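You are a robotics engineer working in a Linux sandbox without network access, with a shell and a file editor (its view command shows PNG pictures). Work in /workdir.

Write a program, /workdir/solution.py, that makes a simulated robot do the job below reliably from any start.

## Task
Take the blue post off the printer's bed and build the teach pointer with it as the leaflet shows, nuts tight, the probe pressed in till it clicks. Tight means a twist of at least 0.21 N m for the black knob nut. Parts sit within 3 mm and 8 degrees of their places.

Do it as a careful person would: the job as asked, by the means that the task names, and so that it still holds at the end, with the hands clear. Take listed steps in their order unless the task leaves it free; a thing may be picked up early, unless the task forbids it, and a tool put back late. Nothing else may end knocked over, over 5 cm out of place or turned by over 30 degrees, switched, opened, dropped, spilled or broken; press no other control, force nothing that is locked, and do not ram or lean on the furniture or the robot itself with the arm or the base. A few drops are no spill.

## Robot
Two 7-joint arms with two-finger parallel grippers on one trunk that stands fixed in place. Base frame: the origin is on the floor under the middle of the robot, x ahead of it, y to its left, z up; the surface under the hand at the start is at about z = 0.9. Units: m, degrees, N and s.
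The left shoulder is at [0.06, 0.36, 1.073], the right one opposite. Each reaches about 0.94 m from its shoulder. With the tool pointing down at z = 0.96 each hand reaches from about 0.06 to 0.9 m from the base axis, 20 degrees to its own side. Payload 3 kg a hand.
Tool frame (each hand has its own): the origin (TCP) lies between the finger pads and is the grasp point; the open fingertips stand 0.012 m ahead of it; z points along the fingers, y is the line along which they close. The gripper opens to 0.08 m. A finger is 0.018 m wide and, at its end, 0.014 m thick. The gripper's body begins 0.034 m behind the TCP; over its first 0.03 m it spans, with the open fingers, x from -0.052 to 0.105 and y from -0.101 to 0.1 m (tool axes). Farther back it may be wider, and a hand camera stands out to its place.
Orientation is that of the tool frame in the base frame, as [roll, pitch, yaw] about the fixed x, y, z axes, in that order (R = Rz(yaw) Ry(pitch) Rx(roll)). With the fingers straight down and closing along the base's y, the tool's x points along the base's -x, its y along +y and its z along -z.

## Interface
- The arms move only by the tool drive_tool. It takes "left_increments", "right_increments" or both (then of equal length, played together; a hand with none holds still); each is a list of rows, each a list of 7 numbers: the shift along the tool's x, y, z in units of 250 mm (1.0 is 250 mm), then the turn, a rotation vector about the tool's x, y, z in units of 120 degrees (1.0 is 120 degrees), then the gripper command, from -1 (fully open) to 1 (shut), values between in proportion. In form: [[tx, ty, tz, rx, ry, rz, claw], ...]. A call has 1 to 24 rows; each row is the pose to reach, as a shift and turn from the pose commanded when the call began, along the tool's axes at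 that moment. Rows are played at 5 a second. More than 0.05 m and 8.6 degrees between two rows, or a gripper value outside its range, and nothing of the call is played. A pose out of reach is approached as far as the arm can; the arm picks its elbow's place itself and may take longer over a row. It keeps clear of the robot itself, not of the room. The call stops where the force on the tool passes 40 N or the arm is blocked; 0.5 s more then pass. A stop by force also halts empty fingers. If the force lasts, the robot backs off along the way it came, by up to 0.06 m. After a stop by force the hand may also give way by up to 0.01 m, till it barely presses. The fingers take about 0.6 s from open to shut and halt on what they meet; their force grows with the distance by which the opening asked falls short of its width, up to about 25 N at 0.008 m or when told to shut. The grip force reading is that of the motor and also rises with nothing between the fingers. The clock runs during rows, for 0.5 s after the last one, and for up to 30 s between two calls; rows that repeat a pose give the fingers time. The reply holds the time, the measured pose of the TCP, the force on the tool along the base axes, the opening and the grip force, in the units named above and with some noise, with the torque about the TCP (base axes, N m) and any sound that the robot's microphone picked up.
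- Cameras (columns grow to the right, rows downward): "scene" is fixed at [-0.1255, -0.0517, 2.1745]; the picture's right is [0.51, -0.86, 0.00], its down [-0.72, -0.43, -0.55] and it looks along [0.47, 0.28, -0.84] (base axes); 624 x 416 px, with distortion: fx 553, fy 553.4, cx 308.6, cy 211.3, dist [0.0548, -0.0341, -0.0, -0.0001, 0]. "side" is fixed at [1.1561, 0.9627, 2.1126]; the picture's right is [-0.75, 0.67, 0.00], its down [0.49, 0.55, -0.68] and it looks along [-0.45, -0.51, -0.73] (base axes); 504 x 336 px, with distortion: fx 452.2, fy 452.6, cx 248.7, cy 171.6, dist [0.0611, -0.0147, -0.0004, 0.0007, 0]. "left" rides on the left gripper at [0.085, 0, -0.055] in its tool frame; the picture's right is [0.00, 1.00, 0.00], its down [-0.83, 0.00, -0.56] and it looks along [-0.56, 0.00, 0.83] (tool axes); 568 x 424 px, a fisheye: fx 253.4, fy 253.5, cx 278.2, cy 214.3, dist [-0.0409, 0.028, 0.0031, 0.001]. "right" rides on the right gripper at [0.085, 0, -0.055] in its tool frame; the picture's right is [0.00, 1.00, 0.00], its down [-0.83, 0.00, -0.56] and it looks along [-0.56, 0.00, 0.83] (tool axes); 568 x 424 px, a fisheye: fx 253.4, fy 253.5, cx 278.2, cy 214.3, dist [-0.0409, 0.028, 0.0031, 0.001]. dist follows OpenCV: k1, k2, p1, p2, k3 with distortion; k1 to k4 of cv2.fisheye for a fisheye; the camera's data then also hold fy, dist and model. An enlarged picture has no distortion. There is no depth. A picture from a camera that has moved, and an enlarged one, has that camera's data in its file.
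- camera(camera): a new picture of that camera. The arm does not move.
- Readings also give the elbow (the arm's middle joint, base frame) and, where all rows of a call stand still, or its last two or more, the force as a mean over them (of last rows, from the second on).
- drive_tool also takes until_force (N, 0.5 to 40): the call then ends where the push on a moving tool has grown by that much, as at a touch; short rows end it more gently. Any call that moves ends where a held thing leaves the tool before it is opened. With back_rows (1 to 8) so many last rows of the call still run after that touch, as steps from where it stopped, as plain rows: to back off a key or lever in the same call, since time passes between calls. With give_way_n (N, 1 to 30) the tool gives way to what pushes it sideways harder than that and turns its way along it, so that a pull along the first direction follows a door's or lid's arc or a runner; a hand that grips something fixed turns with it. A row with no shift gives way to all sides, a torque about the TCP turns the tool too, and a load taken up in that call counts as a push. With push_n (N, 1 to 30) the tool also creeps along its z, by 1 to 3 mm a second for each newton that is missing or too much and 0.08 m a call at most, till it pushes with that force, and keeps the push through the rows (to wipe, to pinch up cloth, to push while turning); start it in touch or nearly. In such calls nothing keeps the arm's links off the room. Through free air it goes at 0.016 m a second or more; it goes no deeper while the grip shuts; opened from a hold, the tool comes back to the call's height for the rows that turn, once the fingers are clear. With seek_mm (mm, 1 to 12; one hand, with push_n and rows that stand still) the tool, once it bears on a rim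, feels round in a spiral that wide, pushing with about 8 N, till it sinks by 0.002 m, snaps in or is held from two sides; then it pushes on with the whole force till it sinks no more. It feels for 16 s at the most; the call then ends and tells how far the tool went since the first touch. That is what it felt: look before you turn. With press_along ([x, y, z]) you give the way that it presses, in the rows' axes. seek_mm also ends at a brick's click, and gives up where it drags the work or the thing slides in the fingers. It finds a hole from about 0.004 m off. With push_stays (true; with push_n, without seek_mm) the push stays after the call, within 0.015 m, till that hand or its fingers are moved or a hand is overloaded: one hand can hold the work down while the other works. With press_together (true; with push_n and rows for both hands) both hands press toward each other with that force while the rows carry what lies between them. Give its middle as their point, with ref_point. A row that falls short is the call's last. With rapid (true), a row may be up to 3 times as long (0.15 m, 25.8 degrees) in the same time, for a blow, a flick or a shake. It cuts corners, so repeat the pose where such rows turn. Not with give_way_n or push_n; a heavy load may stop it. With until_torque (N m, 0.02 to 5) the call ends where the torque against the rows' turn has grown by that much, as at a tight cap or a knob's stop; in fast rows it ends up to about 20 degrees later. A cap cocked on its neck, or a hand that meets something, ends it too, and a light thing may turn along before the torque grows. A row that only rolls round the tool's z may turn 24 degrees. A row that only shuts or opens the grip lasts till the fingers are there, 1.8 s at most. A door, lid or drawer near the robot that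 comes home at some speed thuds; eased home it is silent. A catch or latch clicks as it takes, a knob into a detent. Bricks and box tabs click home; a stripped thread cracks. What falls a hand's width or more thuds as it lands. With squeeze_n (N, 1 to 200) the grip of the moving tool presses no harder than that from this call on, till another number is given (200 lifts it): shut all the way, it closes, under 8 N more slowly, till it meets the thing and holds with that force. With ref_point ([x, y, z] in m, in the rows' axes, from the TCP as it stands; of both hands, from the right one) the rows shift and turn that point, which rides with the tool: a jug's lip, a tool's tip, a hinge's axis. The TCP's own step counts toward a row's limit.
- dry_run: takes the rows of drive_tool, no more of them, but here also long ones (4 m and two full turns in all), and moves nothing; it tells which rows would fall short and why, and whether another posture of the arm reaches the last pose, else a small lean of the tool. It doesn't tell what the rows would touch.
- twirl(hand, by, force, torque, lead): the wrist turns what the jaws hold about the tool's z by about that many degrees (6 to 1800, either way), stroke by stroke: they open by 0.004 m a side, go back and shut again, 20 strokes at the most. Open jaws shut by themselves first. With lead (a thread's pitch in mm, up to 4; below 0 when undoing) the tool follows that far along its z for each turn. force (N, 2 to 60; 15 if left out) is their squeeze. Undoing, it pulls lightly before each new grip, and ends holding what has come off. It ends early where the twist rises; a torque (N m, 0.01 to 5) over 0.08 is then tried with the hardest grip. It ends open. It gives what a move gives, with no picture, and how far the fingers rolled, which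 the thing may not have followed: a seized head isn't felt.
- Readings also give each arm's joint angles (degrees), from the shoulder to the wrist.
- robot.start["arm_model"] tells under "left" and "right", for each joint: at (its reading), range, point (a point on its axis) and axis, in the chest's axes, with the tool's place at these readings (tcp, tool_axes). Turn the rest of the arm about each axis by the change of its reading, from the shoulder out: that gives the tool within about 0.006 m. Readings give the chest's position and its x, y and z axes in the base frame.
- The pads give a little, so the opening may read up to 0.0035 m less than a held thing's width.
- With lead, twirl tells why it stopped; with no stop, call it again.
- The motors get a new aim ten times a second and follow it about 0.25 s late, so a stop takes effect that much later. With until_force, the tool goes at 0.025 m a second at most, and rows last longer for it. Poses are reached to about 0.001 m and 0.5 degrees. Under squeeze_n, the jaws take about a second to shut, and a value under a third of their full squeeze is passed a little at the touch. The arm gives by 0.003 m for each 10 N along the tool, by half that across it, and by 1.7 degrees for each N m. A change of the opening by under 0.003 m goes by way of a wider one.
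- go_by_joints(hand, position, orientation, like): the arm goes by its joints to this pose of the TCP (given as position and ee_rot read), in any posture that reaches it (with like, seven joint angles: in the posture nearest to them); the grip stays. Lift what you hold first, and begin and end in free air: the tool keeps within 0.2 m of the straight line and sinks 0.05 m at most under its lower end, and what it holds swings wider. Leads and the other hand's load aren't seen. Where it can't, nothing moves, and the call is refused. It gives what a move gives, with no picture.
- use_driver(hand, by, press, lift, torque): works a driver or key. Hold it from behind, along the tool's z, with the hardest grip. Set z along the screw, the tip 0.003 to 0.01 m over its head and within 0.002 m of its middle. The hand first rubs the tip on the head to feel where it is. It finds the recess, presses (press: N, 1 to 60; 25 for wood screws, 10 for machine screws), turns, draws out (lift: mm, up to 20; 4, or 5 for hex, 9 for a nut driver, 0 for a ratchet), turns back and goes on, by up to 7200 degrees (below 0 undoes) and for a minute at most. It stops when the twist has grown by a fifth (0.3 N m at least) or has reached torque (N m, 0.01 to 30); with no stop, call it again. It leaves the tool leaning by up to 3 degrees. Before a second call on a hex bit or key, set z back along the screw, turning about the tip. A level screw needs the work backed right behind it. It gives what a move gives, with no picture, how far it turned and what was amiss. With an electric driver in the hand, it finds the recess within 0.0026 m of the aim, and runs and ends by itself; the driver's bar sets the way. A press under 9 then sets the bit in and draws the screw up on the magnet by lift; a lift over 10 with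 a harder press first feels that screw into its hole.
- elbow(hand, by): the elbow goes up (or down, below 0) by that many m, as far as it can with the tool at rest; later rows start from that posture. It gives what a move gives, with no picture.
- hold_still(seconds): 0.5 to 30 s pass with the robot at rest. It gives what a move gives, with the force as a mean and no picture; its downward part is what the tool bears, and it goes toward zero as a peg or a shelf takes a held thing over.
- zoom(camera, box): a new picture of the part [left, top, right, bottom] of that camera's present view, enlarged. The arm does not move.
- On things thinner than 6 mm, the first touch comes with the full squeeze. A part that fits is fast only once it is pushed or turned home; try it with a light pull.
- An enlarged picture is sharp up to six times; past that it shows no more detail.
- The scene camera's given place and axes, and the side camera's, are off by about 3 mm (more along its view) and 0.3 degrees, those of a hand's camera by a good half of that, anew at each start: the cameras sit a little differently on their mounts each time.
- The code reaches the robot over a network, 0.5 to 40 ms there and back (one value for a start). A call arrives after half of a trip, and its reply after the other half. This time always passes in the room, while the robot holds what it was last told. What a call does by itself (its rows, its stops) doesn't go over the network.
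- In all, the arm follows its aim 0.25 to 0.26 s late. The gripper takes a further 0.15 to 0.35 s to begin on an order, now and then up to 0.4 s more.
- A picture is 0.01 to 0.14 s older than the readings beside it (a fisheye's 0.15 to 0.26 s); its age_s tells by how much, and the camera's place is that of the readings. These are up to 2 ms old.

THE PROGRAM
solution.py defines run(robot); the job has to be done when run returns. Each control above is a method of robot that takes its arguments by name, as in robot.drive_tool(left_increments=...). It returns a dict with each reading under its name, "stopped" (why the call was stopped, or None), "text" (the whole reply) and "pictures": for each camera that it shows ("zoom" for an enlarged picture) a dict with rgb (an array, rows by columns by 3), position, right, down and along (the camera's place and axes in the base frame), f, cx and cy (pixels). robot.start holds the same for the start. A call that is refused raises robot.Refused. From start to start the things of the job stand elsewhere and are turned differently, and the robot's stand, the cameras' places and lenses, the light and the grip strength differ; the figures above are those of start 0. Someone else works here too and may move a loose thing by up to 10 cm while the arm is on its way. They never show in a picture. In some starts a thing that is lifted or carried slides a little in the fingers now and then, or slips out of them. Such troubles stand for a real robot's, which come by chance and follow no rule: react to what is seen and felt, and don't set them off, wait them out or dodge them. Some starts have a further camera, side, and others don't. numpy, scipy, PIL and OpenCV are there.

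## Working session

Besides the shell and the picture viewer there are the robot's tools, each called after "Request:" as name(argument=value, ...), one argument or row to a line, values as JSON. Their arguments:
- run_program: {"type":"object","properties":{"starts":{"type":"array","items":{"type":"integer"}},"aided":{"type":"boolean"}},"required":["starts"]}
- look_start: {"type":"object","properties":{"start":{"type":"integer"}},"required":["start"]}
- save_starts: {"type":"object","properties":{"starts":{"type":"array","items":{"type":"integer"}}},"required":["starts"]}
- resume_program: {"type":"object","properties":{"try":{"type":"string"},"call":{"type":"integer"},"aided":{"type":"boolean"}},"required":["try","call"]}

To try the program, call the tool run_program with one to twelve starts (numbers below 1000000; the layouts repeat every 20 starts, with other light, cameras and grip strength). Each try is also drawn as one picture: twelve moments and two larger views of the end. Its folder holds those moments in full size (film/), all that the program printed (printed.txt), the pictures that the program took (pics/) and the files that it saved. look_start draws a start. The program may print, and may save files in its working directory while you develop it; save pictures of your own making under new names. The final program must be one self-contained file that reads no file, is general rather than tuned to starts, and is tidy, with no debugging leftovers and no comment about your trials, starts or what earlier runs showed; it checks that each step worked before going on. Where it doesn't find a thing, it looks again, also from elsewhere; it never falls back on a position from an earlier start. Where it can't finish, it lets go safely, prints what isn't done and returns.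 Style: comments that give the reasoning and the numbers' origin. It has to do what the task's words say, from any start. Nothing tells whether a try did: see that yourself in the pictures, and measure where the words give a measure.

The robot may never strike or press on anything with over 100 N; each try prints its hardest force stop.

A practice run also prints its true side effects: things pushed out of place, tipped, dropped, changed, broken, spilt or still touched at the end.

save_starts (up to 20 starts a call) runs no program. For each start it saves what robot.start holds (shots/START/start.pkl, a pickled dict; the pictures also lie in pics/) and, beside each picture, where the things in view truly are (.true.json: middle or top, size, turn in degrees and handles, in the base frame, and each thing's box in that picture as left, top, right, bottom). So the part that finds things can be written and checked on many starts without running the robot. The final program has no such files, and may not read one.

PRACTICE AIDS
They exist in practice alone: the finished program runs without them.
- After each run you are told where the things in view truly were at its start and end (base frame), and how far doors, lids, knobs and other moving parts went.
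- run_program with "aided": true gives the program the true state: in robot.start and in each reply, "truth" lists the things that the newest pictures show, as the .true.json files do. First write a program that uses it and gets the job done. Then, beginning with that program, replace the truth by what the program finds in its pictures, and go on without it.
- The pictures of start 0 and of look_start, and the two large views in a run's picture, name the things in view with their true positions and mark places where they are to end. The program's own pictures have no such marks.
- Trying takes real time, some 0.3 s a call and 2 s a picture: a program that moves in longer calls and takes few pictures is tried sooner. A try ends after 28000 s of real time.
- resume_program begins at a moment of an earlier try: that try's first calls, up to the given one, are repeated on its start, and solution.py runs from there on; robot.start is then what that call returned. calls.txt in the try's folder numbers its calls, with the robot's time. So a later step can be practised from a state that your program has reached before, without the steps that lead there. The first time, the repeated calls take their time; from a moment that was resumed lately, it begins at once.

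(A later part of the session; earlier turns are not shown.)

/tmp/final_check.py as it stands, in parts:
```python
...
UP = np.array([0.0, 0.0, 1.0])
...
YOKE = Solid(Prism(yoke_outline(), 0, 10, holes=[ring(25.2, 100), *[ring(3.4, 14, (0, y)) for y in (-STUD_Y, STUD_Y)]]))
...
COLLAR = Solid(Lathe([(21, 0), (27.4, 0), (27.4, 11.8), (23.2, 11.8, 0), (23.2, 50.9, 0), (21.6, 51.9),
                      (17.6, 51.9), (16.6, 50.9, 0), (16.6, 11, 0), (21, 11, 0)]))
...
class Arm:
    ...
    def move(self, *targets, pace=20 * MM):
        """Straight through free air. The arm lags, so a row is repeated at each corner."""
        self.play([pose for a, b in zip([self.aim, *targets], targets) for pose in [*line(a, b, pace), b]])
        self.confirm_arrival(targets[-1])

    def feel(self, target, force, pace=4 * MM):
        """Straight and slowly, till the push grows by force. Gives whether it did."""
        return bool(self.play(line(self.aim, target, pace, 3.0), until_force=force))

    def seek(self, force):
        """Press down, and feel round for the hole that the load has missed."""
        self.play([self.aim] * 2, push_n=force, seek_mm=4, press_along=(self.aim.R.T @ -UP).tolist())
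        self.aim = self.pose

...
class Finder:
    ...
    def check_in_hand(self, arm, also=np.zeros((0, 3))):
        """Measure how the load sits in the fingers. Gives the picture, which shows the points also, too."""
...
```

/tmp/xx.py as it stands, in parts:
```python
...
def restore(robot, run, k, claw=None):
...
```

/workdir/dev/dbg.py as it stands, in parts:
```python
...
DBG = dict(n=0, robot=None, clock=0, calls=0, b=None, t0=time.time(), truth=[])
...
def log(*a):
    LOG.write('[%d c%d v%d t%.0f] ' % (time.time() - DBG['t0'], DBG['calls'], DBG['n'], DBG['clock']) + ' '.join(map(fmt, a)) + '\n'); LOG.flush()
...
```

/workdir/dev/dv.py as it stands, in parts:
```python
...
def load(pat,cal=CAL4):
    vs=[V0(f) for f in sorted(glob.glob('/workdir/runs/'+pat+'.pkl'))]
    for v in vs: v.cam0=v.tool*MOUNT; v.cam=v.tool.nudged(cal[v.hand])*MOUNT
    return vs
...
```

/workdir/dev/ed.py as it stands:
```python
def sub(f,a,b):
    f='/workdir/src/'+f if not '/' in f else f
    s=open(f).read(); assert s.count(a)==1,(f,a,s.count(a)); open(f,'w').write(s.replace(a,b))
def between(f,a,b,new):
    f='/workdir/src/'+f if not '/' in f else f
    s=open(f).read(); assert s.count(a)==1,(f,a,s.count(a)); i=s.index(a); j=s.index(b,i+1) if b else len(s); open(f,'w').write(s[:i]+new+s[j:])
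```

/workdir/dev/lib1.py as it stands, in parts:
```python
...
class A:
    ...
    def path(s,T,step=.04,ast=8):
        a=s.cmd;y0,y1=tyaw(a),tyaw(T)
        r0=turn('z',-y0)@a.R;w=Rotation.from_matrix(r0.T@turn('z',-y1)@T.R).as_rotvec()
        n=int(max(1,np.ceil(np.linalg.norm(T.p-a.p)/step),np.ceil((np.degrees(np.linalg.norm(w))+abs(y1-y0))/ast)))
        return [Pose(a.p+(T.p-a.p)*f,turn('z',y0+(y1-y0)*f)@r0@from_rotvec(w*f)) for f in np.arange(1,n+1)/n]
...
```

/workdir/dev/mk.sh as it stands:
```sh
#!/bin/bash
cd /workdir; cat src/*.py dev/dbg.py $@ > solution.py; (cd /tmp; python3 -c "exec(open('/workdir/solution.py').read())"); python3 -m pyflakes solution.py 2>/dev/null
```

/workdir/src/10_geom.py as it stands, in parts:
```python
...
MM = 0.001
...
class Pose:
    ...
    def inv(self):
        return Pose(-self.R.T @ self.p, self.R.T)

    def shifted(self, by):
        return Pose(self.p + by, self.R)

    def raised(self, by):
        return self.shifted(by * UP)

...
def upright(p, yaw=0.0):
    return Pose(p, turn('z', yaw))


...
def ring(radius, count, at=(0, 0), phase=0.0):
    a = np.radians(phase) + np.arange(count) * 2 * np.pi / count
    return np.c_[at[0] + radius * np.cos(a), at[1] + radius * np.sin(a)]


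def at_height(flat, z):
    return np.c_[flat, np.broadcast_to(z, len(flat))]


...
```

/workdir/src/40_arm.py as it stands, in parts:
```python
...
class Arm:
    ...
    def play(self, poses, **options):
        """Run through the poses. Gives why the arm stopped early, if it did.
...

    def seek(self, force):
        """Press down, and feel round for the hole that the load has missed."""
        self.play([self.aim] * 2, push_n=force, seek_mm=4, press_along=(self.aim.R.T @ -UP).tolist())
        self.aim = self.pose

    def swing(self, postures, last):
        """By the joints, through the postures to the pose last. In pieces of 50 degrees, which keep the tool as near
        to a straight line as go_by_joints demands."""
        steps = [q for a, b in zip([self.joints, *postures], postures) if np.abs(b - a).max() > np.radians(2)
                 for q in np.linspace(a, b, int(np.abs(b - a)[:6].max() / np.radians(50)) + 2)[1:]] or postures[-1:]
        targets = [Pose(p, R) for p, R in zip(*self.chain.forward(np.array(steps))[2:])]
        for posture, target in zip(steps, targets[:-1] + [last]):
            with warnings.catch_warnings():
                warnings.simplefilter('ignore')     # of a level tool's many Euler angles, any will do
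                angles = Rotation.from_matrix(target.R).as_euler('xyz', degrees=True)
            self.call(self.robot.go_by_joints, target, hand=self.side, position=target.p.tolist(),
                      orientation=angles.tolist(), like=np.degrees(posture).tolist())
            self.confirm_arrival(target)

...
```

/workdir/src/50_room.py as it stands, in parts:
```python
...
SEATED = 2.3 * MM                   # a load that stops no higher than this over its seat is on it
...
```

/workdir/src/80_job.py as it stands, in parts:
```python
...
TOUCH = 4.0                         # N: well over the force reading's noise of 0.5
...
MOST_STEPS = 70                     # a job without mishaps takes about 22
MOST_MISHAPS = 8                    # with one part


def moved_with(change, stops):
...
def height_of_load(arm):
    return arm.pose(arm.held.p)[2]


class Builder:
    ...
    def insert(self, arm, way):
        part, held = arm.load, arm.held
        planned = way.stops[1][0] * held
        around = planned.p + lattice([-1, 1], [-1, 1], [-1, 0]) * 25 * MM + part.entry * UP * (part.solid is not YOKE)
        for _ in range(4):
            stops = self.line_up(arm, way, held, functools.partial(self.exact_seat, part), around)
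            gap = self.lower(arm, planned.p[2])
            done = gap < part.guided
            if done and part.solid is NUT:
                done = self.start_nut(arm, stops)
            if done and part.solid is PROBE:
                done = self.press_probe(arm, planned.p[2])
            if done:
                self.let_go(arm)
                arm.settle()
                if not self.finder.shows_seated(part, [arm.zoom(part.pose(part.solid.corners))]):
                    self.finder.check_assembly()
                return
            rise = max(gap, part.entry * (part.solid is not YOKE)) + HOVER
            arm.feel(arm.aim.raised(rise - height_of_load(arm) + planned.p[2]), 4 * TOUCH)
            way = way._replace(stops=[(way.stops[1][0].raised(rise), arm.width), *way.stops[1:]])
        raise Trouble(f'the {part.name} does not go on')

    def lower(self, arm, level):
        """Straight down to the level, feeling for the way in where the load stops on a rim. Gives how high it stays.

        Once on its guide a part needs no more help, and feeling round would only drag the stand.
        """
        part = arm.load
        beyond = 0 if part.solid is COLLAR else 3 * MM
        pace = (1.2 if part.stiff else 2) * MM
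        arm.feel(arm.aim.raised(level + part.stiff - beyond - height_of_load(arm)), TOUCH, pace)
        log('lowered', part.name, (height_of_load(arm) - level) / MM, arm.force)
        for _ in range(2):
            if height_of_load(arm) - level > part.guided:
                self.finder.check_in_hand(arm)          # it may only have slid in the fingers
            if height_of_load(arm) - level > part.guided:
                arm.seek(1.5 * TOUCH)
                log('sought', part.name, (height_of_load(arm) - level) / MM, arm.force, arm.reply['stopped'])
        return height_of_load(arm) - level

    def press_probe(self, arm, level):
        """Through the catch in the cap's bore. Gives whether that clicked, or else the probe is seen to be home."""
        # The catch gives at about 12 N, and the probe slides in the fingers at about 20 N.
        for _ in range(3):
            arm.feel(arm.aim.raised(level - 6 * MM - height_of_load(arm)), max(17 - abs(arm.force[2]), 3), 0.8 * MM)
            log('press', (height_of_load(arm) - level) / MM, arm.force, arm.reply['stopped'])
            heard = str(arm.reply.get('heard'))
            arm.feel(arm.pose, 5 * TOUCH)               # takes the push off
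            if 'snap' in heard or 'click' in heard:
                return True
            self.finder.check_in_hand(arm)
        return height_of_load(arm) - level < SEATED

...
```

```bash
cd /workdir && cut -c1-330 runs/046_start136/log.txt
```

```text
[290 c4 v1 t357] in hand yoke 0.913 (-1.8 -0.9 88.9 y179.3 t0.5) [ 0.05  0.09 -0.48 -0.47 -0.   -0.06]
[290 c4 v1 t357] truth [('pin adapter', [0.35, 0.08, 0.941], -90.0, 0), ('clamp yoke', [0.348, 0.079, 0.998], 90.0, 1), ('flange stand', [0.35, 0.08, 0.946], -90.0, 0)]
[291 c4 v1 t357] seat 0.671 (349.1 79.8 904.0 y-0.7 t0.0)
[295 c7 v2 t359] in hand yoke 0.927 (-0.7 -0.4 88.8 y179.3 t0.2) [-0.    0.1  -0.07 -0.04 -0.   -0.01]
[295 c7 v2 t359] truth [('pin adapter', [0.35, 0.08, 0.941], -90.0, 0), ('clamp yoke', [0.349, 0.079, 0.997], 90.0, 0), ('flange stand', [0.35, 0.08, 0.946], -90.0, 0)]
[295 c7 v2 t359] seat 0.670 (349.1 79.7 904.0 y-0.7 t0.0)
[299 c10 v2 t365] OFF (0, 0) True 11.254 [-0.6 -0.3 -0.5] [0.04, 0.0, 0.04]
[302 c11 v2 t367]   gave [ 0.  -0.3 -9.1] [0.1 0.  0. ] 2.154 [-0.8 -0.4 -1.6] None
[305 c13 v3 t368] in hand yoke 0.891 (0.8 0.3 69.9 y179.5 t0.3) [-0.16  0.14 -0.2  -0.18 -0.    0.15]
[305 c13 v3 t368] truth [('pin adapter', [0.35, 0.08, 0.941], -90.0, 0), ('clamp yoke', [0.35, 0.08, 0.979], 90.0, 0), ('flange stand', [0.35, 0.08, 0.946], -90.0, 0)]
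[311 c16 v4 t372] in hand yoke 0.908 (0.5 -0.8 88.5 y179.2 t2.5) [ 0.31  1.02 -2.5  -2.23 -0.03 -0.29]
[311 c16 v4 t372] truth [('pin adapter', [0.35, 0.08, 0.941], -90.0, 0), ('clamp yoke', [0.35, 0.08, 0.997], 90.0, 3), ('flange stand', [0.35, 0.08, 0.946], -90.0, 0)]
[311 c16 v4 t372] seat 0.710 (349.3 80.0 904.0 y-0.7 t0.0)
[316 c19 v5 t375] in hand yoke 0.918 (0.7 0.5 89.2 y179.7 t0.3) [ 0.02 -0.62  0.04 -0.15  0.04 -0.05]
[316 c19 v5 t375] truth [('pin adapter', [0.35, 0.08, 0.941], -90.0, 0), ('clamp yoke', [0.35, 0.081, 0.998], 90.0, 0), ('flange stand', [0.35, 0.08, 0.946], -90.0, 0)]
[316 c19 v5 t375] seat 0.622 (349.3 78.5 904.0 y-0.5 t0.0)
[320 c22 v5 t379] OFF (1.5, 0) True 16.915 [-0.6  0.6  0.8] [-0.01, 0.03, 0.02]
[323 c23 v5 t381]   gave [-0.4 -0.1 -0.1] [-0.1 -0.1 -0. ] 16.933 [-0.3 -0.1  2.1] None
[326 c24 v5 t383]   gave [0. 0. 0.] [0. 0. 0.] 16.933 [0.2 0.4 3.2] None
[329 c26 v6 t384] in hand yoke 0.909 (1.6 -0.3 84.9 y179.7 t0.2) [-0.   -0.12 -0.06 -0.12  0.02  0.01]
[329 c26 v6 t384] truth [('pin adapter', [0.35, 0.08, 0.941], -90.0, 0), ('clamp yoke', [0.351, 0.078, 0.994], 90.0, 0), ('flange stand', [0.35, 0.08, 0.946], -90.0, 0)]
[334 c29 v7 t388] in hand yoke 0.913 (1.7 -0.1 90.3 y179.7 t0.2) [-0.02 -0.05  0.   -0.03 -0.01 -0.01]
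[334 c29 v7 t388] truth [('pin adapter', [0.35, 0.08, 0.941], -90.0, 0), ('clamp yoke', [0.351, 0.079, 0.999], 90.0, 0), ('flange stand', [0.35, 0.08, 0.946], -90.0, 0)]
[334 c29 v7 t388] seat 0.605 (349.2 78.3 904.0 y-0.5 t0.0)
[338 c32 v8 t390] in hand yoke 0.898 (-0.2 0.0 88.8 y179.7 t0.1) [ 0.02 -0.03 -0.06 -0.06  0.01 -0.01]
[338 c32 v8 t390] truth [('pin adapter', [0.35, 0.08, 0.941], -90.0, 0), ('clamp yoke', [0.349, 0.079, 0.997], 90.0, 0), ('flange stand', [0.35, 0.08, 0.946], -90.0, 0)]
[338 c32 v8 t390] seat 0.563 (349.1 78.1 904.0 y-0.6 t0.0)
[342 c35 v8 t394] OFF (0, 1.5) True 15.676 [ 0.5 -0.1 -0.6] [0.02, -0.02, 0.01]
[345 c36 v8 t396]   gave [-0.2  0.1 -8.9] [ 0.  -0.1  0. ] 6.894 [-0.2  1.  -0.1] None
[348 c38 v9 t397] in hand yoke 0.877 (0.4 1.3 74.8 y179.2 t0.2) [-0.    0.07 -0.22 -0.21 -0.02  0.04]
[348 c38 v9 t397] truth [('pin adapter', [0.35, 0.08, 0.941], -90.0, 0), ('clamp yoke', [0.35, 0.079, 0.983], 90.0, 0), ('flange stand', [0.35, 0.08, 0.946], -90.0, 0)]
[354 c41 v10 t402] in hand yoke 0.909 (0.6 0.4 89.5 y179.6 t1.5) [-0.38  1.01 -1.48 -1.23  0.01  0.38]
[354 c41 v10 t402] truth [('pin adapter', [0.35, 0.08, 0.941], -90.0, 0), ('clamp yoke', [0.35, 0.079, 0.998], 90.0, 2), ('flange stand', [0.35, 0.08, 0.946], -90.0, 0)]
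[354 c41 v10 t402] seat 0.573 (349.2 78.1 904.0 y-0.6 t0.0)
[358 c44 v11 t404] in hand yoke 0.892 (0.8 1.1 88.5 y179.6 t0.4) [-0.02 -0.68  0.04 -0.15  0.01  0.01]
[358 c44 v11 t404] truth [('pin adapter', [0.35, 0.08, 0.941], -90.0, 0), ('clamp yoke', [0.35, 0.08, 0.997], 90.0, 1), ('flange stand', [0.35, 0.08, 0.946], -90.0, 0)]
[358 c44 v11 t404] seat 0.516 (349.2 78.0 904.0 y-0.6 t0.0)
[362 c47 v11 t408] OFF (-1.5, 0) True 16.258 [-0.2  0.4  0.7] [-0.02, -0.01, -0.01]
[365 c48 v11 t410]   gave [-0.8  0.1  0.1] [-0.13 -0.1  -0.1 ] 16.477 [0.  0.  3.8] None
[367 c49 v11 t412]   gave [0.1 0.  0. ] [ 0.03 -0.    0.1 ] 16.477 [-1.3  0.2  3.5] None
[370 c51 v12 t413] in hand yoke 0.925 (-2.0 0.1 85.0 y179.5 t0.2) [ 0.03 -0.08  0.49  0.44  0.03 -0.04]
[370 c51 v12 t413] truth [('pin adapter', [0.35, 0.08, 0.941], -90.0, 0), ('clamp yoke', [0.348, 0.078, 0.994], 90.0, 0), ('flange stand', [0.35, 0.08, 0.946], -90.0, 0)]
[375 c54 v13 t416] in hand yoke 0.952 (-2.0 0.2 89.3 y179.6 t0.1) [ 0.02 -0.06  0.01 -0.02  0.   -0.01]
[375 c54 v13 t416] truth [('pin adapter', [0.35, 0.08, 0.941], -90.0, 0), ('clamp yoke', [0.348, 0.079, 0.998], 90.0, 0), ('flange stand', [0.35, 0.08, 0.946], -90.0, 0)]
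[375 c54 v13 t416] seat 0.584 (349.2 78.2 904.0 y-0.5 t0.0)
[380 c57 v14 t419] in hand yoke 0.899 (0.1 0.4 88.3 y179.6 t0.0) [-0.01 -0.   -0.07 -0.07 -0.01  0.01]
[380 c57 v14 t419] truth [('pin adapter', [0.35, 0.08, 0.941], -90.0, 0), ('clamp yoke', [0.35, 0.079, 0.997], 90.0, 0), ('flange stand', [0.35, 0.08, 0.946], -90.0, 0)]
[380 c57 v14 t419] seat 0.534 (349.2 78.3 904.0 y-0.5 t0.0)
[384 c60 v14 t423] OFF (0, -1.5) True 16.702 [ 0.4  0.1 -0.4] [0.01, 0.04, 0.0]
[387 c61 v14 t426]   gave [0.2 0.  0. ] [-0.07 -0.    0.1 ] 16.702 [-0.1 -0.6  2. ] None
[390 c62 v14 t428]   gave [0. 0. 0.] [0. 0. 0.] 16.702 [-0.1 -0.1  3. ] None
[394 c64 v15 t429] in hand yoke 0.878 (0.6 -1.6 84.8 y179.5 t0.2) [ 0.03  0.14  0.08  0.1  -0.   -0.02]
[394 c64 v15 t429] truth [('pin adapter', [0.35, 0.08, 0.941], -90.0, 0), ('clamp yoke', [0.35, 0.077, 0.994], 90.0, 0), ('flange stand', [0.35, 0.08, 0.946], -90.0, 0)]
```

```bash
cd /workdir && sed -n 89,112p src/50_room.py && python - <<'EOF'
import sys; sys.path.insert(0,'dev'); from ed import *
f='src/80_job.py'
between(f, "    def lower(self, arm, level):", "    def press_probe(", '''    def sink(self, arm, level):
        """Straight down till the load touches, which it does at the level if it finds its way in."""
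        part = arm.load
        beyond = 0 if part.solid is COLLAR else 3 * MM
        pace = (1.2 if part.stiff else 2) * MM
        arm.feel(arm.aim.raised(level + part.stiff - beyond - height_of_load(arm)), TOUCH, pace)
        log('lowered', part.name, (height_of_load(arm) - level) / MM, arm.force)

    def lower(self, arm, level):
        """Down to the level, feeling for the way in where the load stops on a rim. Gives how high it stays.

        Once on its guide a part needs no more help, and feeling round would only drag the stand. The yoke, held by
        one end, would be levered out of the fingers by it, so that is lifted and tried a little to each side.
        """
        part, over = arm.load, arm.pose * arm.held
        over = upright([*over.p[:2], level + part.entry + 4 * MM], over.yaw)
        self.sink(arm, level)
        for offset in YOKE_TRIES if part.solid is YOKE else [None] * 2:
            if height_of_load(arm) - level > part.guided:
                self.finder.check_in_hand(arm)          # it may only have slid in the fingers
            if height_of_load(arm) - level <= part.guided:
                break
            if part.solid is YOKE:
                arm.move(arm.aim.raised(4 * MM), over.shifted(offset) * arm.held.inv())
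                self.sink(arm, level)
            else:
                arm.seek(1.5 * TOUCH)
                log('sought', part.name, (height_of_load(arm) - level) / MM, arm.force, arm.reply['stopped'])
        return height_of_load(arm) - level

''')
sub(f, "MOST_MISHAPS = 8                    # with one part\n", "MOST_MISHAPS = 8                    # with one part\nYOKE_TRIES = at_height(np.vstack([(0, 0), ring(1.4, 6)]), 0) * MM       # its eyes find the studs from 1 mm off\n")
EOF
grep -n "def between" -A8 dev/ed.py; grep -n "def ring" -A4 src/10_geom.py; grep -n "def at_height" -A4 src/10_geom.py; grep -n "def press_probe" src/80_job.py
cat > /tmp/x.py <<'EOF'

@guarded
def run(robot):
    b, arm = restore(robot, '043_start136', 42)
    B = b.bench; B.built = B.parts[:2]
    part = arm.load
    level = B.stand.p[2] + 68*MM
    def T(): log('truth', [(t['name'], t['centre'], t['yaw'], t['tilt']) for t in DBG['truth'] if 'yoke' in t['name'] or 'stand' in t['name']])
    planned = upright([*B.stand.p[:2], level], 180 + B.stand.yaw)
    arm.feel(arm.aim.raised(level + 21*MM - height_of_load(arm)), TOUCH, 4*MM)
    for off in [(-0.7, 0), (2.5, 0), (0, 2.2), (-1.3, -1), (1.7, -1.5)]:
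        b.finder.check_in_hand(arm)
        arm.move(planned.shifted(np.r_[off, 25]*MM) * arm.held.inv())
        b.finder.check_in_hand(arm); T()
        log('OFF', off, b.lower(arm, level)/MM)
        b.finder.check_in_hand(arm); T()
        arm.feel(arm.aim.raised(level + 25*MM - height_of_load(arm)), 3*TOUCH, 2*MM)
EOF
cat dev/res.py /tmp/x.py > /tmp/xx.py; sh dev/mk.sh /tmp/xx.py
```

```text
    by_the_end = [Grip(cost, tool_pose(np.array([0, 66, 5]) * MM, -90, lean).backed(2 * MM), 27 * MM)
                  for cost, lean in ((1.8, 12), (2.0, 17), (2.6, 8))]
    # Where its waist is blocked, one finger goes into its eye and the other beyond its end.
    by_the_eye = [grip for yaw in (0, 180) for grip in grips_across(YOKE, 49, (0, 10), (5,), yaw, (0, 46.5), extra=2)]
    yoke = Part('yoke', YOKE, 48, grips_across(YOKE, 59, (0, 10), (5,), 90) + by_the_end + by_the_eye,
                [(0, 0, 68)], None, 108, period=180, rests=(0,))
    yoke.seat_grips, yoke.guided = by_the_end, (STUD_TOP - PILLAR_TOP - 4) * MM
    nut_grips = grips_across(NUT, 28, (8.3, 18.6), (13.5, 16.5))
    nuts = [Part('knob nut', NUT, (0, 0.47), nut_grips, [(0, -STUD_Y, 78), (0, STUD_Y, 78)], None, 6.8,
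                 stiff=6, rests=(0, 50, 90, 180)) for _ in range(2)]
    collar = Part('collar', COLLAR, (0.25, 1), grips_across(COLLAR, 46.5, (12, 51), (32, 42, 48)),
                  [(0, 0, 78)], post, 98, rests=(0, 96, 180))
    # Upside down, these two are to be had at the other end, too.
    for part, width, band in [(nut, 17, (0, 8.3)) for nut in nuts] + [(collar, 55, (0, 11.8))]:
        part.grips = part.grips + grips_across(part.solid, width, band, (band[1] / 2,), extra=1)
    cap = Part('cap', CAP, 132, grips_across(CAP, 41.5, (1, 22.5), (12, 17)), [(0, 0, 152)], post, 24)
    probe = Part('probe', PROBE, (0.1, 0.7), grips_across(PROBE, 13, (10.5, 35.6), (24, 30, 16)),
                 [(0, 0, 181)], cap, 10.3, stiff=6, rests=(0, 90))
    guard = Part('guard', GUARD, 4, grips_across(GUARD, 20, (0, 44.7), (24, 36, 12)), [(0, 0, 191)], probe, 42.5)
    return [adapter, post, yoke, *nuts, collar, cap, probe, guard]


# ---------------------------------------------------------------- the bench, and room to move over it

4:def between(f,a,b,new):
5-    f='/workdir/src/'+f if not '/' in f else f
6-    s=open(f).read(); assert s.count(a)==1,(f,a,s.count(a)); i=s.index(a); j=s.index(b,i+1) if b else len(s); open(f,'w').write(s[:i]+new+s[j:])
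129:def ring(radius, count, at=(0, 0), phase=0.0):
130-    a = np.radians(phase) + np.arange(count) * 2 * np.pi / count
131-    return np.c_[at[0] + radius * np.cos(a), at[1] + radius * np.sin(a)]
132-
133-
134:def at_height(flat, z):
135-    return np.c_[flat, np.broadcast_to(z, len(flat))]
136-
137-
138-def lattice(*lines):
229:    def press_probe(self, arm, level):
```

Request:
resume_program(
  try="043_start136",
  call=205,
  aided=true,
)

```text
start 136: the program ran to its end; ended at 735 s after 172 calls; force stops 0; side effects: tp yoke is still touched; picture: runs/047_start136/film.png
truly, at the start (base frame, m): blue printed part middle [0.696, 0.087, 1.058], turned -90.0 degrees; pin adapter middle [0.29, 0.304, 0.915], turned 28.0 degrees; clamp yoke middle [0.385, 0.24, 0.919], turned -90.0 degrees; grip collar middle [0.296, -0.247, 0.926], turned -9.0 degrees; nose cap middle [0.281, 0.22, 0.923], turned 21.0 degrees; tip guard middle [0.457, -0.027, 0.923], turned -31.0 degrees; black knob nut middle [0.445, -0.188, 0.911], turned -161.0 degrees; black knob nut middle [0.252, -0.144, 0.913], turned -18.0 degrees; steel probe middle [0.38, -0.125, 0.93], turned -90.0 degrees; stop key middle [0.604, -0.193, 1.061], slid to -0.0 (shut 0.0, open 0.003); feed key middle [0.604, -0.193, 1.03], slid to -0.0 (shut 0.0, open 0.003); print key middle [0.604, -0.157, 1.061], slid to -0.0 (shut 0.0, open 0.003); home key middle [0.604, -0.193, 0.999], slid to -0.0 (shut 0.0, open 0.003); bench scale tare button middle [0.649, -0.405, 0.919], slid to -0.0 (shut 0.0, open 0.002); bench scale middle [0.735, -0.35, 0.909], turned -90.0 degrees; heat key middle [0.604, -0.157, 1.03], slid to -0.0 (shut 0.0, open 0.003)
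truly, at the end (base frame, m): blue printed part middle [0.35, 0.08, 1.011], turned 150.0 degrees; pin adapter middle [0.35, 0.08, 0.941], turned -90.0 degrees; clamp yoke middle [0.354, 0.08, 1.001], turned 91.0 degrees; grip collar middle [0.296, -0.247, 0.926], turned -9.0 degrees; nose cap middle [0.281, 0.22, 0.923], turned 21.0 degrees; tip guard middle [0.457, -0.027, 0.923], turned -31.0 degrees; black knob nut middle [0.445, -0.188, 0.911], turned -161.0 degrees; black knob nut middle [0.252, -0.144, 0.913], turned -18.0 degrees; steel probe middle [0.38, -0.125, 0.93], turned -90.0 degrees; flange stand middle [0.35, 0.08, 0.946], turned -90.0 degrees; pointer kit tray middle [0.34, 0.08, 0.907], turned -90.0 degrees; hex key middle [0.5, 0.19, 0.902], turned -78.0 degrees; pliers middle [0.523, -0.04, 0.908], turned 82.0 degrees; printed test cube middle [0.535, 0.36, 0.91], turned 21.0 degrees; printed gear middle [0.5, 0.45, 0.908], turned -90.0 degrees; print bed middle [0.695, 0.085, 0.98], slid to 0.17 (shut 0.0, open 0.17)
truly, parts that move: stop key slides from 0 (shut) to 3 (open) mm: -0 at the start, -0 to -0 on the way, -0 at the end; feed key slides from 0 (shut) to 3 (open) mm: -0 at the start, -0 to -0 on the way, -0 at the end; print key slides from 0 (shut) to 3 (open) mm: -0 at the start, -0 to -0 on the way, -0 at the end; home key slides from 0 (shut) to 3 (open) mm: -0 at the start, -0 to -0 on the way, -0 at the end; bench scale tare button slides from 0 (shut) to 2 (open) mm: -0 at the start, -0 to -0 on the way, -0 at the end; heat key slides from 0 (shut) to 3 (open) mm: -0 at the start, -0 to -0 on the way, -0 at the end; print bed slides from 0 (shut) to 170 (open) mm: 170 at the start, 170 to 170 on the way, 170 at the end; head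 cable chain slides from 0 (shut) to 55 (open) mm: 0 at the start, 0 to 0 on the way, 0 at the end
```

```bash
cd /workdir && cut -c1-200 runs/047_start136/log.txt | grep -v "in hand"
```

```text
[14 c7 v2 t360] truth [('clamp yoke', [0.349, 0.08, 1.001], 91.0, 0), ('flange stand', [0.35, 0.08, 0.946], -90.0, 0)]
[19 c8 v2 t364] lowered yoke 0.433 [ 0.  -0.1 -0.9]
[19 c8 v2 t364] OFF (-0.7, 0) 0.433
[22 c10 v3 t365] truth [('clamp yoke', [0.351, 0.08, 0.977], 90.0, 0), ('flange stand', [0.35, 0.08, 0.946], -90.0, 0)]
[34 c16 v5 t372] truth [('clamp yoke', [0.353, 0.081, 1.003], 90.0, 0), ('flange stand', [0.35, 0.08, 0.946], -90.0, 0)]
[36 c17 v5 t375] lowered yoke 16.772 [ 0.8 -0.3  0.4]
[54 c23 v6 t390] lowered yoke 16.938 [-0.4 -0.2  0.7]
[71 c28 v7 t405] lowered yoke 16.964 [-0.1  0.1  0.1]
[88 c34 v8 t420] lowered yoke 16.950 [1.3 0.1 0.4]
[107 c40 v9 t436] lowered yoke 16.867 [-0.9  0.3  0.1]
[126 c46 v10 t451] lowered yoke 17.008 [0.1 0.7 0.5]
[147 c52 v11 t467] lowered yoke 16.810 [0.3 0.5 0.4]
[173 c58 v12 t482] lowered yoke 16.626 [-0.3  0.1  1. ]
[173 c58 v12 t482] OFF (2.5, 0) 16.626
[176 c60 v13 t483] truth [('clamp yoke', [0.355, 0.08, 0.994], 91.0, 0), ('flange stand', [0.35, 0.08, 0.946], -90.0, 0)]
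[187 c66 v15 t489] truth [('clamp yoke', [0.351, 0.083, 1.004], 91.0, 0), ('flange stand', [0.35, 0.08, 0.946], -90.0, 0)]
[189 c67 v15 t492] lowered yoke 16.611 [-0.7  0.   0. ]
[209 c73 v16 t508] lowered yoke 17.033 [-0.7  0.3 -0.1]
[244 c79 v17 t523] lowered yoke 16.961 [-0.8  0.4  0.2]
[267 c85 v18 t538] lowered yoke 16.745 [-0.4  1.2  0.5]
[292 c91 v19 t554] lowered yoke 17.009 [ 0.4 -0.9 -0.3]
[315 c97 v20 t569] lowered yoke 17.084 [-0.4 -0.4 -0.5]
[338 c103 v21 t585] lowered yoke 16.792 [-0.2 -0.5 -0.5]
[362 c109 v22 t600] lowered yoke 17.100 [-0.2 -0.3  0.7]
[362 c109 v22 t600] OFF (0, 2.2) 17.100
[366 c111 v23 t601] truth [('clamp yoke', [0.353, 0.082, 0.994], 91.0, 0), ('flange stand', [0.35, 0.08, 0.946], -90.0, 0)]
[377 c117 v25 t607] truth [('clamp yoke', [0.351, 0.081, 1.003], 91.0, 0), ('flange stand', [0.35, 0.08, 0.946], -90.0, 0)]
[383 c118 v25 t612] lowered yoke 0.344 [-0.6  0.4  0.7]
[383 c118 v25 t612] OFF (-1.3, -1) 0.344
[387 c120 v26 t612] truth [('clamp yoke', [0.35, 0.08, 0.977], 90.0, 0), ('flange stand', [0.35, 0.08, 0.946], -90.0, 0)]
[403 c126 v28 t620] truth [('clamp yoke', [0.353, 0.08, 1.0], 90.0, 0), ('flange stand', [0.35, 0.08, 0.946], -90.0, 0)]
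[407 c127 v28 t623] lowered yoke 16.714 [-0.8  0.8 -0.8]
[433 c133 v29 t638] lowered yoke 16.815 [-0.2 -0.8 -0.7]
[470 c139 v30 t654] lowered yoke 16.923 [-0.3 -0.1 -0.2]
[499 c145 v31 t670] lowered yoke 17.123 [-0.7  0.4 -0.1]
[530 c151 v32 t685] lowered yoke 16.820 [0.2 0.7 0.8]
[555 c157 v33 t701] lowered yoke 16.929 [ 0.  -0.3 -0.1]
[579 c163 v34 t716] lowered yoke 16.993 [-0.5  0.4 -0.9]
[605 c169 v35 t732] lowered yoke 16.884 [-0.1  0.2 -0.2]
[605 c169 v35 t732] OFF (1.7, -1.5) 16.884
[609 c171 v36 t733] truth [('clamp yoke', [0.355, 0.08, 0.994], 91.0, 0), ('flange stand', [0.35, 0.08, 0.946], -90.0, 0)]
```

```bash
cd /workdir && python - <<'EOF'
import sys; sys.path.insert(0,'dev'); from ed import *
f='src/80_job.py'
sub(f, "        over = upright([*over.p[:2], level + part.entry + 4 * MM], over.yaw)\n", "")
sub(f, "                arm.move(arm.aim.raised(4 * MM), over.shifted(offset) * arm.held.inv())\n",
 "                aside = upright([*(over.p[:2] + offset), height_of_load(arm) + 3 * MM], over.yaw)\n                arm.move(arm.aim.raised(3 * MM), aside * arm.held.inv())\n")
sub(f, "YOKE_TRIES = at_height(np.vstack([(0, 0), ring(1.4, 6)]), 0) * MM       # its eyes find the studs from 1 mm off\n",
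 "# The yoke's eyes find the studs from 1 mm off, so its tries are 1.4 mm apart.\nYOKE_TRIES = np.vstack([(0, 0), ring(1.4, 6), ring(2.6, 10)]) * MM\n")
EOF
sed -i 's/for off in \[.*\]:/for off in [(1, 0), (0, 1.2), (-2.8, -1), (1.5, -1.5)]:/' /tmp/x.py
cat dev/res.py /tmp/x.py > /tmp/xx.py; sh dev/mk.sh /tmp/xx.py
```

```text
(no output)
```

Request:
resume_program(
  try="043_start136",
  call=205,
  aided=true,
)

```text
start 136: the program ran to its end; ended at 580 s after 198 calls; force stops 0; side effects: tp yoke is still touched; picture: runs/048_start136/film.png
truly, at the start (base frame, m): blue printed part middle [0.696, 0.087, 1.058], turned -90.0 degrees; pin adapter middle [0.29, 0.304, 0.915], turned 28.0 degrees; clamp yoke middle [0.385, 0.24, 0.919], turned -90.0 degrees; grip collar middle [0.296, -0.247, 0.926], turned -9.0 degrees; nose cap middle [0.281, 0.22, 0.923], turned 21.0 degrees; tip guard middle [0.457, -0.027, 0.923], turned -31.0 degrees; black knob nut middle [0.445, -0.188, 0.911], turned -161.0 degrees; black knob nut middle [0.252, -0.144, 0.913], turned -18.0 degrees; steel probe middle [0.38, -0.125, 0.93], turned -90.0 degrees; stop key middle [0.604, -0.193, 1.061], slid to -0.0 (shut 0.0, open 0.003); feed key middle [0.604, -0.193, 1.03], slid to -0.0 (shut 0.0, open 0.003); print key middle [0.604, -0.157, 1.061], slid to -0.0 (shut 0.0, open 0.003); home key middle [0.604, -0.193, 0.999], slid to -0.0 (shut 0.0, open 0.003); bench scale tare button middle [0.649, -0.405, 0.919], slid to -0.0 (shut 0.0, open 0.002); bench scale middle [0.735, -0.35, 0.909], turned -90.0 degrees; heat key middle [0.604, -0.157, 1.03], slid to -0.0 (shut 0.0, open 0.003)
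truly, at the end (base frame, m): blue printed part middle [0.35, 0.08, 1.011], turned 150.0 degrees; pin adapter middle [0.35, 0.08, 0.941], turned -90.0 degrees; clamp yoke middle [0.35, 0.081, 1.001], turned 90.0 degrees; grip collar middle [0.296, -0.247, 0.926], turned -9.0 degrees; nose cap middle [0.281, 0.22, 0.923], turned 21.0 degrees; tip guard middle [0.457, -0.027, 0.923], turned -31.0 degrees; black knob nut middle [0.445, -0.188, 0.911], turned -161.0 degrees; black knob nut middle [0.252, -0.144, 0.913], turned -18.0 degrees; steel probe middle [0.38, -0.125, 0.93], turned -90.0 degrees; flange stand middle [0.35, 0.08, 0.946], turned -90.0 degrees; pointer kit tray middle [0.34, 0.08, 0.907], turned -90.0 degrees; hex key middle [0.5, 0.19, 0.902], turned -78.0 degrees; pliers middle [0.523, -0.04, 0.908], turned 82.0 degrees; printed test cube middle [0.535, 0.36, 0.91], turned 21.0 degrees; printed gear middle [0.5, 0.45, 0.908], turned -90.0 degrees; print bed middle [0.695, 0.085, 0.98], slid to 0.17 (shut 0.0, open 0.17)
truly, parts that move: stop key slides from 0 (shut) to 3 (open) mm: -0 at the start, -0 to -0 on the way, -0 at the end; feed key slides from 0 (shut) to 3 (open) mm: -0 at the start, -0 to -0 on the way, -0 at the end; print key slides from 0 (shut) to 3 (open) mm: -0 at the start, -0 to -0 on the way, -0 at the end; home key slides from 0 (shut) to 3 (open) mm: -0 at the start, -0 to -0 on the way, -0 at the end; bench scale tare button slides from 0 (shut) to 2 (open) mm: -0 at the start, -0 to -0 on the way, -0 at the end; heat key slides from 0 (shut) to 3 (open) mm: -0 at the start, -0 to -0 on the way, -0 at the end; print bed slides from 0 (shut) to 170 (open) mm: 170 at the start, 170 to 170 on the way, 170 at the end; head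 cable chain slides from 0 (shut) to 55 (open) mm: 0 at the start, 0 to 0 on the way, 0 at the end
```

```bash
cd /workdir && cut -c1-200 runs/048_start136/log.txt | grep -v "in hand"
```

```text
[15 c7 v2 t359] truth [('clamp yoke', [0.35, 0.08, 1.002], 91.0, 0), ('flange stand', [0.35, 0.08, 0.946], -90.0, 0)]
[18 c8 v2 t362] lowered yoke 16.522 [-2.2  0.1  1.4]
[25 c12 v3 t366] lowered yoke 16.503 [0.1 0.3 0.4]
[32 c16 v4 t371] lowered yoke 16.489 [ 0.5  0.8 -0.3]
[39 c20 v5 t375] lowered yoke 17.166 [ 0.2 -0.7 -0.4]
[48 c24 v6 t380] lowered yoke 16.287 [-0.2  1.   0.1]
[57 c28 v7 t385] lowered yoke 4.792 [ 1.1 -1.5  0.2]
[57 c28 v7 t385] OFF (1, 0) 4.792
[61 c30 v8 t386] truth [('clamp yoke', [0.35, 0.08, 0.98], 90.0, 1), ('flange stand', [0.35, 0.08, 0.946], -90.0, 0)]
[72 c36 v10 t393] truth [('clamp yoke', [0.351, 0.081, 1.002], 90.0, 0), ('flange stand', [0.35, 0.08, 0.946], -90.0, 0)]
[74 c37 v10 t396] lowered yoke 16.929 [ 0.3 -0.6  0. ]
[81 c41 v11 t400] lowered yoke 17.296 [0.9 0.  0.1]
[89 c45 v12 t405] lowered yoke 17.100 [-0.1 -0.4 -0.5]
[96 c49 v13 t409] lowered yoke 16.997 [0.5 0.9 1. ]
[104 c53 v14 t413] lowered yoke 17.003 [-0.4  0.2  0.6]
[111 c57 v15 t418] lowered yoke 17.112 [-0.8  0.4  0.2]
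[119 c61 v16 t423] lowered yoke 7.717 [ 0.   0.2 -0.2]
[119 c61 v16 t423] OFF (0, 1.2) 7.717
[123 c63 v17 t424] truth [('clamp yoke', [0.35, 0.079, 0.985], 90.0, 0), ('flange stand', [0.35, 0.08, 0.946], -90.0, 0)]
[136 c69 v19 t431] truth [('clamp yoke', [0.348, 0.086, 1.035], 90.0, 20), ('flange stand', [0.35, 0.08, 0.946], -90.0, 0)]
[140 c70 v19 t435] lowered yoke 36.927 [-0.2 -0.1  1.4]
[149 c74 v20 t442] lowered yoke 16.608 [0.  0.1 0.3]
[158 c78 v21 t446] lowered yoke 17.245 [ 0.2 -0.7 -0.1]
[165 c82 v22 t450] lowered yoke 16.914 [-0.4 -0.3  0.4]
[175 c86 v23 t455] lowered yoke 16.976 [ 1.2 -0.4  0.6]
[182 c90 v24 t459] lowered yoke 16.883 [0.  0.2 1.2]
[189 c94 v25 t464] lowered yoke 17.008 [ 0.5  0.3 -0.1]
[196 c98 v26 t468] lowered yoke 16.678 [ 0.1 -0.1 -0.1]
[204 c102 v27 t472] lowered yoke 16.786 [-0.1  0.4  0.6]
[211 c106 v28 t477] lowered yoke 16.952 [0.  0.3 0.1]
[219 c110 v29 t481] lowered yoke 17.174 [-0.4  0.6  0.5]
[227 c114 v30 t485] lowered yoke 17.082 [-1.3  0.5 -0.1]
[235 c118 v31 t490] lowered yoke 17.003 [0.4 0.8 0.4]
[266 c122 v32 t494] lowered yoke 16.928 [ 0.5 -0.2 -0.1]
[273 c126 v33 t498] lowered yoke 17.129 [-0.5  0.5  0.7]
[280 c130 v34 t503] lowered yoke 17.133 [-0.2  0.1  0.4]
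[289 c134 v35 t508] lowered yoke 13.431 [-1.5  0.8 -1.6]
[296 c138 v36 t512] lowered yoke 17.164 [-0.5 -0.2  0.2]
[296 c138 v36 t512] OFF (-2.8, -1) 17.164
[300 c140 v37 t513] truth [('clamp yoke', [0.352, 0.082, 0.994], 90.0, 0), ('flange stand', [0.35, 0.08, 0.946], -90.0, 0)]
[310 c146 v39 t519] truth [('clamp yoke', [0.353, 0.079, 1.002], 90.0, 0), ('flange stand', [0.35, 0.08, 0.946], -90.0, 0)]
[312 c147 v39 t522] lowered yoke 16.750 [-0.6 -0.3  0.2]
[319 c151 v40 t526] lowered yoke 16.769 [-0.8  1.   0. ]
[327 c155 v41 t531] lowered yoke 16.807 [-0.4  0.4  0.5]
[334 c159 v42 t535] lowered yoke 16.826 [0.7 0.5 0.7]
[341 c163 v43 t540] lowered yoke 16.941 [-1.  -0.8  0. ]
[349 c167 v44 t544] lowered yoke 16.834 [-0.5 -0.3  0.6]
[359 c171 v45 t549] lowered yoke 16.827 [-0.4 -0.5 -0.6]
[370 c175 v46 t553] lowered yoke 16.716 [0.9 0.1 0.5]
[381 c179 v47 t558] lowered yoke 16.741 [-0.7 -0.2  0.7]
[394 c183 v48 t562] lowered yoke 16.835 [-0.5  0.2 -0.4]
[405 c187 v49 t567] lowered yoke 16.870 [-0.3 -0.2  1. ]
[417 c191 v50 t571] lowered yoke 17.110 [-0.1 -0.1  0. ]
[430 c195 v51 t576] lowered yoke 11.350 [-0.4 -0.2  0.1]
[430 c195 v51 t576] OFF (1.5, -1.5) 11.350
[435 c197 v52 t577] truth [('clamp yoke', [0.35, 0.081, 0.991], 90.0, 3), ('flange stand', [0.35, 0.08, 0.946], -90.0, 0)]
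```

```bash
cd /workdir && python - <<'EOF'
import sys; sys.path.insert(0,'dev'); from ed import *
f='src/80_job.py'
between(f, "    def lower(self, arm, level):", "    def press_probe(", '''    def lower(self, arm, level):
        """Down to the level, feeling for the way in where the load stops on a rim. Gives how high it stays.

        Once on its guide a part needs no more help, and feeling round would only drag the stand.
        """
        part = arm.load
        self.sink(arm, level)
        for _ in range(2):
            if height_of_load(arm) - level > part.guided:
                self.finder.check_in_hand(arm)          # it may only have slid in the fingers
            if height_of_load(arm) - level > part.guided:
                arm.press(1.5 * TOUCH, 2, seek_mm=4)
                log('sought', part.name, (height_of_load(arm) - level) / MM, arm.force, arm.reply['stopped'])
        return height_of_load(arm) - level

    def lower_yoke(self, arm, level):
        """The same for the yoke. It is held by one end, and feeling round would lever it out of the fingers.

        So it is pressed only lightly, for the studs' chamfers to guide it, and else tried a little to each side.
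        """
        over = arm.pose * arm.held
        for tried, offset in enumerate(YOKE_TRIES):
            if tried:
                aside = upright([*(over.p[:2] + offset), height_of_load(arm) + 3 * MM], over.yaw)
                arm.move(arm.aim.raised(3 * MM), aside * arm.held.inv())
            self.sink(arm, level)
            if height_of_load(arm) - level > SEATED:
                arm.press(0.75 * TOUCH, 12, give_way_n=1)
                log('eased', (height_of_load(arm) - level) / MM, arm.force, arm.reply['stopped'])
                self.finder.check_in_hand(arm)
            if height_of_load(arm) - level < arm.load.guided:
                break
        return height_of_load(arm) - level

''')
sub(f, "            gap = self.lower(arm, planned.p[2])\n", "            gap = (self.lower_yoke if part.solid is YOKE else self.lower)(arm, planned.p[2])\n")
sub(f, "# The yoke's eyes find the studs from 1 mm off, so its tries are 1.4 mm apart.\nYOKE_TRIES = np.vstack([(0, 0), ring(1.4, 6), ring(2.6, 10)]) * MM\n",
 "# The yoke's eyes find the studs from 1 mm off, so its tries are 1.5 mm apart; the second allows for a slide.\nYOKE_TRIES = np.vstack([(0, 0), (0, 0), ring(1.5, 6)]) * MM\n")
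between('src/40_arm.py', "    def seek(self, force):", "    def swing(", '''    def press(self, force, rows, **options):
        """Press straight down, for as long as the rows take."""
        self.play([self.aim] * rows, push_n=force, press_along=(self.aim.R.T @ -UP).tolist(), **options)
        self.aim = self.pose

''')
EOF
grep -n "SEATED" src/50_room.py | head -3; grep -n "\.seek(" src/*.py
sed -i 's/for off in \[.*\]:/for off in [(1, 0), (0, 1.2), (-2.2, -1), (0.5, -2), (-1.8, 0.5)]:/; s/b.lower(arm/b.lower_yoke(arm/; s/arm.feel(arm.aim.raised(level + 25\*MM - height_of_load(arm)), 3\*TOUCH, 2\*MM)/arm.play(line(arm.aim, arm.aim.raised(level + 25*MM - height_of_load(arm)), 2*MM), give_way_n=1); arm.aim = arm.pose/' /tmp/x.py
cat dev/res.py /tmp/x.py > /tmp/xx.py; sh dev/mk.sh /tmp/xx.py
```

```text
11:SEATED = 2.3 * MM                   # a load that stops no higher than this over its seat is on it
55:        self.guided = self.stiff + SEATED if stiff else self.entry - 3.5 * MM
```

Request:
resume_program(
  try="043_start136",
  call=205,
  aided=true,
)

```text
start 136: the program ran to its end; ended at 460 s after 79 calls; force stops 0; side effects: tp yoke is still touched; picture: runs/049_start136/film.png
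truly, at the start (base frame, m): blue printed part middle [0.696, 0.087, 1.058], turned -90.0 degrees; pin adapter middle [0.29, 0.304, 0.915], turned 28.0 degrees; clamp yoke middle [0.385, 0.24, 0.919], turned -90.0 degrees; grip collar middle [0.296, -0.247, 0.926], turned -9.0 degrees; nose cap middle [0.281, 0.22, 0.923], turned 21.0 degrees; tip guard middle [0.457, -0.027, 0.923], turned -31.0 degrees; black knob nut middle [0.445, -0.188, 0.911], turned -161.0 degrees; black knob nut middle [0.252, -0.144, 0.913], turned -18.0 degrees; steel probe middle [0.38, -0.125, 0.93], turned -90.0 degrees; stop key middle [0.604, -0.193, 1.061], slid to -0.0 (shut 0.0, open 0.003); feed key middle [0.604, -0.193, 1.03], slid to -0.0 (shut 0.0, open 0.003); print key middle [0.604, -0.157, 1.061], slid to -0.0 (shut 0.0, open 0.003); home key middle [0.604, -0.193, 0.999], slid to -0.0 (shut 0.0, open 0.003); bench scale tare button middle [0.649, -0.405, 0.919], slid to -0.0 (shut 0.0, open 0.002); bench scale middle [0.735, -0.35, 0.909], turned -90.0 degrees; heat key middle [0.604, -0.157, 1.03], slid to -0.0 (shut 0.0, open 0.003)
truly, at the end (base frame, m): blue printed part middle [0.35, 0.08, 1.011], turned 150.0 degrees; pin adapter middle [0.35, 0.08, 0.941], turned -90.0 degrees; clamp yoke middle [0.35, 0.081, 1.0], turned 90.0 degrees; grip collar middle [0.296, -0.247, 0.926], turned -9.0 degrees; nose cap middle [0.281, 0.22, 0.923], turned 21.0 degrees; tip guard middle [0.457, -0.027, 0.923], turned -31.0 degrees; black knob nut middle [0.445, -0.188, 0.911], turned -161.0 degrees; black knob nut middle [0.252, -0.144, 0.913], turned -18.0 degrees; steel probe middle [0.38, -0.125, 0.93], turned -90.0 degrees; flange stand middle [0.35, 0.08, 0.946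], turned -90.0 degrees; pointer kit tray middle [0.34, 0.08, 0.907], turned -90.0 degrees; hex key middle [0.5, 0.19, 0.902], turned -78.0 degrees; pliers middle [0.523, -0.04, 0.908], turned 82.0 degrees; printed test cube middle [0.535, 0.36, 0.91], turned 21.0 degrees; printed gear middle [0.5, 0.45, 0.908], turned -90.0 degrees; print bed middle [0.695, 0.085, 0.98], slid to 0.17 (shut 0.0, open 0.17)
truly, parts that move: stop key slides from 0 (shut) to 3 (open) mm: -0 at the start, -0 to -0 on the way, -0 at the end; feed key slides from 0 (shut) to 3 (open) mm: -0 at the start, -0 to -0 on the way, -0 at the end; print key slides from 0 (shut) to 3 (open) mm: -0 at the start, -0 to -0 on the way, -0 at the end; home key slides from 0 (shut) to 3 (open) mm: -0 at the start, -0 to -0 on the way, -0 at the end; bench scale tare button slides from 0 (shut) to 2 (open) mm: -0 at the start, -0 to -0 on the way, -0 at the end; heat key slides from 0 (shut) to 3 (open) mm: -0 at the start, -0 to -0 on the way, -0 at the end; print bed slides from 0 (shut) to 170 (open) mm: 170 at the start, 170 to 170 on the way, 170 at the end; head cable chain slides from 0 (shut) to 55 (open) mm: 0 at the start, 0 to 0 on the way, 0 at the end
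```

```bash
cd /workdir && cut -c1-200 runs/049_start136/log.txt | grep -v "in hand"
```

```text
[20 c7 v2 t360] truth [('clamp yoke', [0.35, 0.08, 1.001], 91.0, 0), ('flange stand', [0.35, 0.08, 0.946], -90.0, 0)]
[24 c8 v2 t362] lowered yoke 16.024 [-1.   0.  -1.7]
[29 c9 v2 t365] eased 4.440 [0.  0.6 0.3] None
[34 c11 v3 t366] OFF (1, 0) 10.642
[40 c13 v4 t368] truth [('clamp yoke', [0.351, 0.08, 0.987], 91.0, 6), ('flange stand', [0.35, 0.08, 0.946], -90.0, 0)]
[54 c19 v6 t375] truth [('clamp yoke', [0.35, 0.081, 1.002], 90.0, 0), ('flange stand', [0.35, 0.08, 0.946], -90.0, 0)]
[61 c20 v6 t379] lowered yoke 0.069 [-0.5  0.   0.5]
[61 c20 v6 t379] OFF (0, 1.2) 0.069
[66 c22 v7 t380] truth [('clamp yoke', [0.35, 0.08, 0.977], 90.0, 0), ('flange stand', [0.35, 0.08, 0.946], -90.0, 0)]
[83 c28 v9 t388] truth [('clamp yoke', [0.347, 0.08, 1.001], 90.0, 1), ('flange stand', [0.35, 0.08, 0.946], -90.0, 0)]
[87 c29 v9 t390] lowered yoke 16.412 [0.3 0.3 0.9]
[94 c30 v9 t393] eased 16.530 [ 0.3 -0.3  3.1] None
[104 c34 v10 t398] lowered yoke 16.871 [ 0.5 -0.7  0. ]
[111 c35 v10 t400] eased 16.890 [0.5 0.1 3.3] None
[120 c39 v11 t405] lowered yoke 16.800 [ 0.5 -0.4  0.1]
[127 c40 v11 t408] eased 9.700 [ 0.3 -0.2  0.8] None
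[132 c42 v12 t409] OFF (-2.2, -1) 9.824
[139 c44 v13 t410] truth [('clamp yoke', [0.35, 0.08, 0.987], 90.0, 0), ('flange stand', [0.35, 0.08, 0.946], -90.0, 0)]
[151 c50 v15 t417] truth [('clamp yoke', [0.349, 0.079, 1.002], 90.0, 1), ('flange stand', [0.35, 0.08, 0.946], -90.0, 0)]
[154 c51 v15 t420] lowered yoke 15.443 [0.5 1.9 0.6]
[158 c52 v15 t423] eased 4.862 [-0.2  0.4 -0.5] None
[163 c54 v16 t424] OFF (0.5, -2) 8.152
[168 c56 v17 t426] truth [('clamp yoke', [0.35, 0.08, 0.985], 90.0, 3), ('flange stand', [0.35, 0.08, 0.946], -90.0, 0)]
[184 c62 v19 t432] truth [('clamp yoke', [0.349, 0.081, 1.003], 90.0, 0), ('flange stand', [0.35, 0.08, 0.946], -90.0, 0)]
[187 c63 v19 t435] lowered yoke 16.914 [ 0.5  0.  -0.1]
[192 c64 v19 t438] eased 16.833 [-0.1 -0.4  2.8] None
[201 c68 v20 t442] lowered yoke 16.803 [-0.6 -0.3  0.3]
[209 c69 v20 t445] eased 16.921 [0.6 0.8 3.2] None
[222 c73 v21 t450] lowered yoke 12.655 [ 0.1  0.4 -0.8]
[228 c74 v21 t453] eased 0.451 [-0.7  1.7  2.6] None
[234 c76 v22 t454] OFF (-1.8, 0.5) 0.891
[240 c78 v23 t456] truth [('clamp yoke', [0.35, 0.08, 0.977], 90.0, 0), ('flange stand', [0.35, 0.08, 0.946], -90.0, 0)]
```

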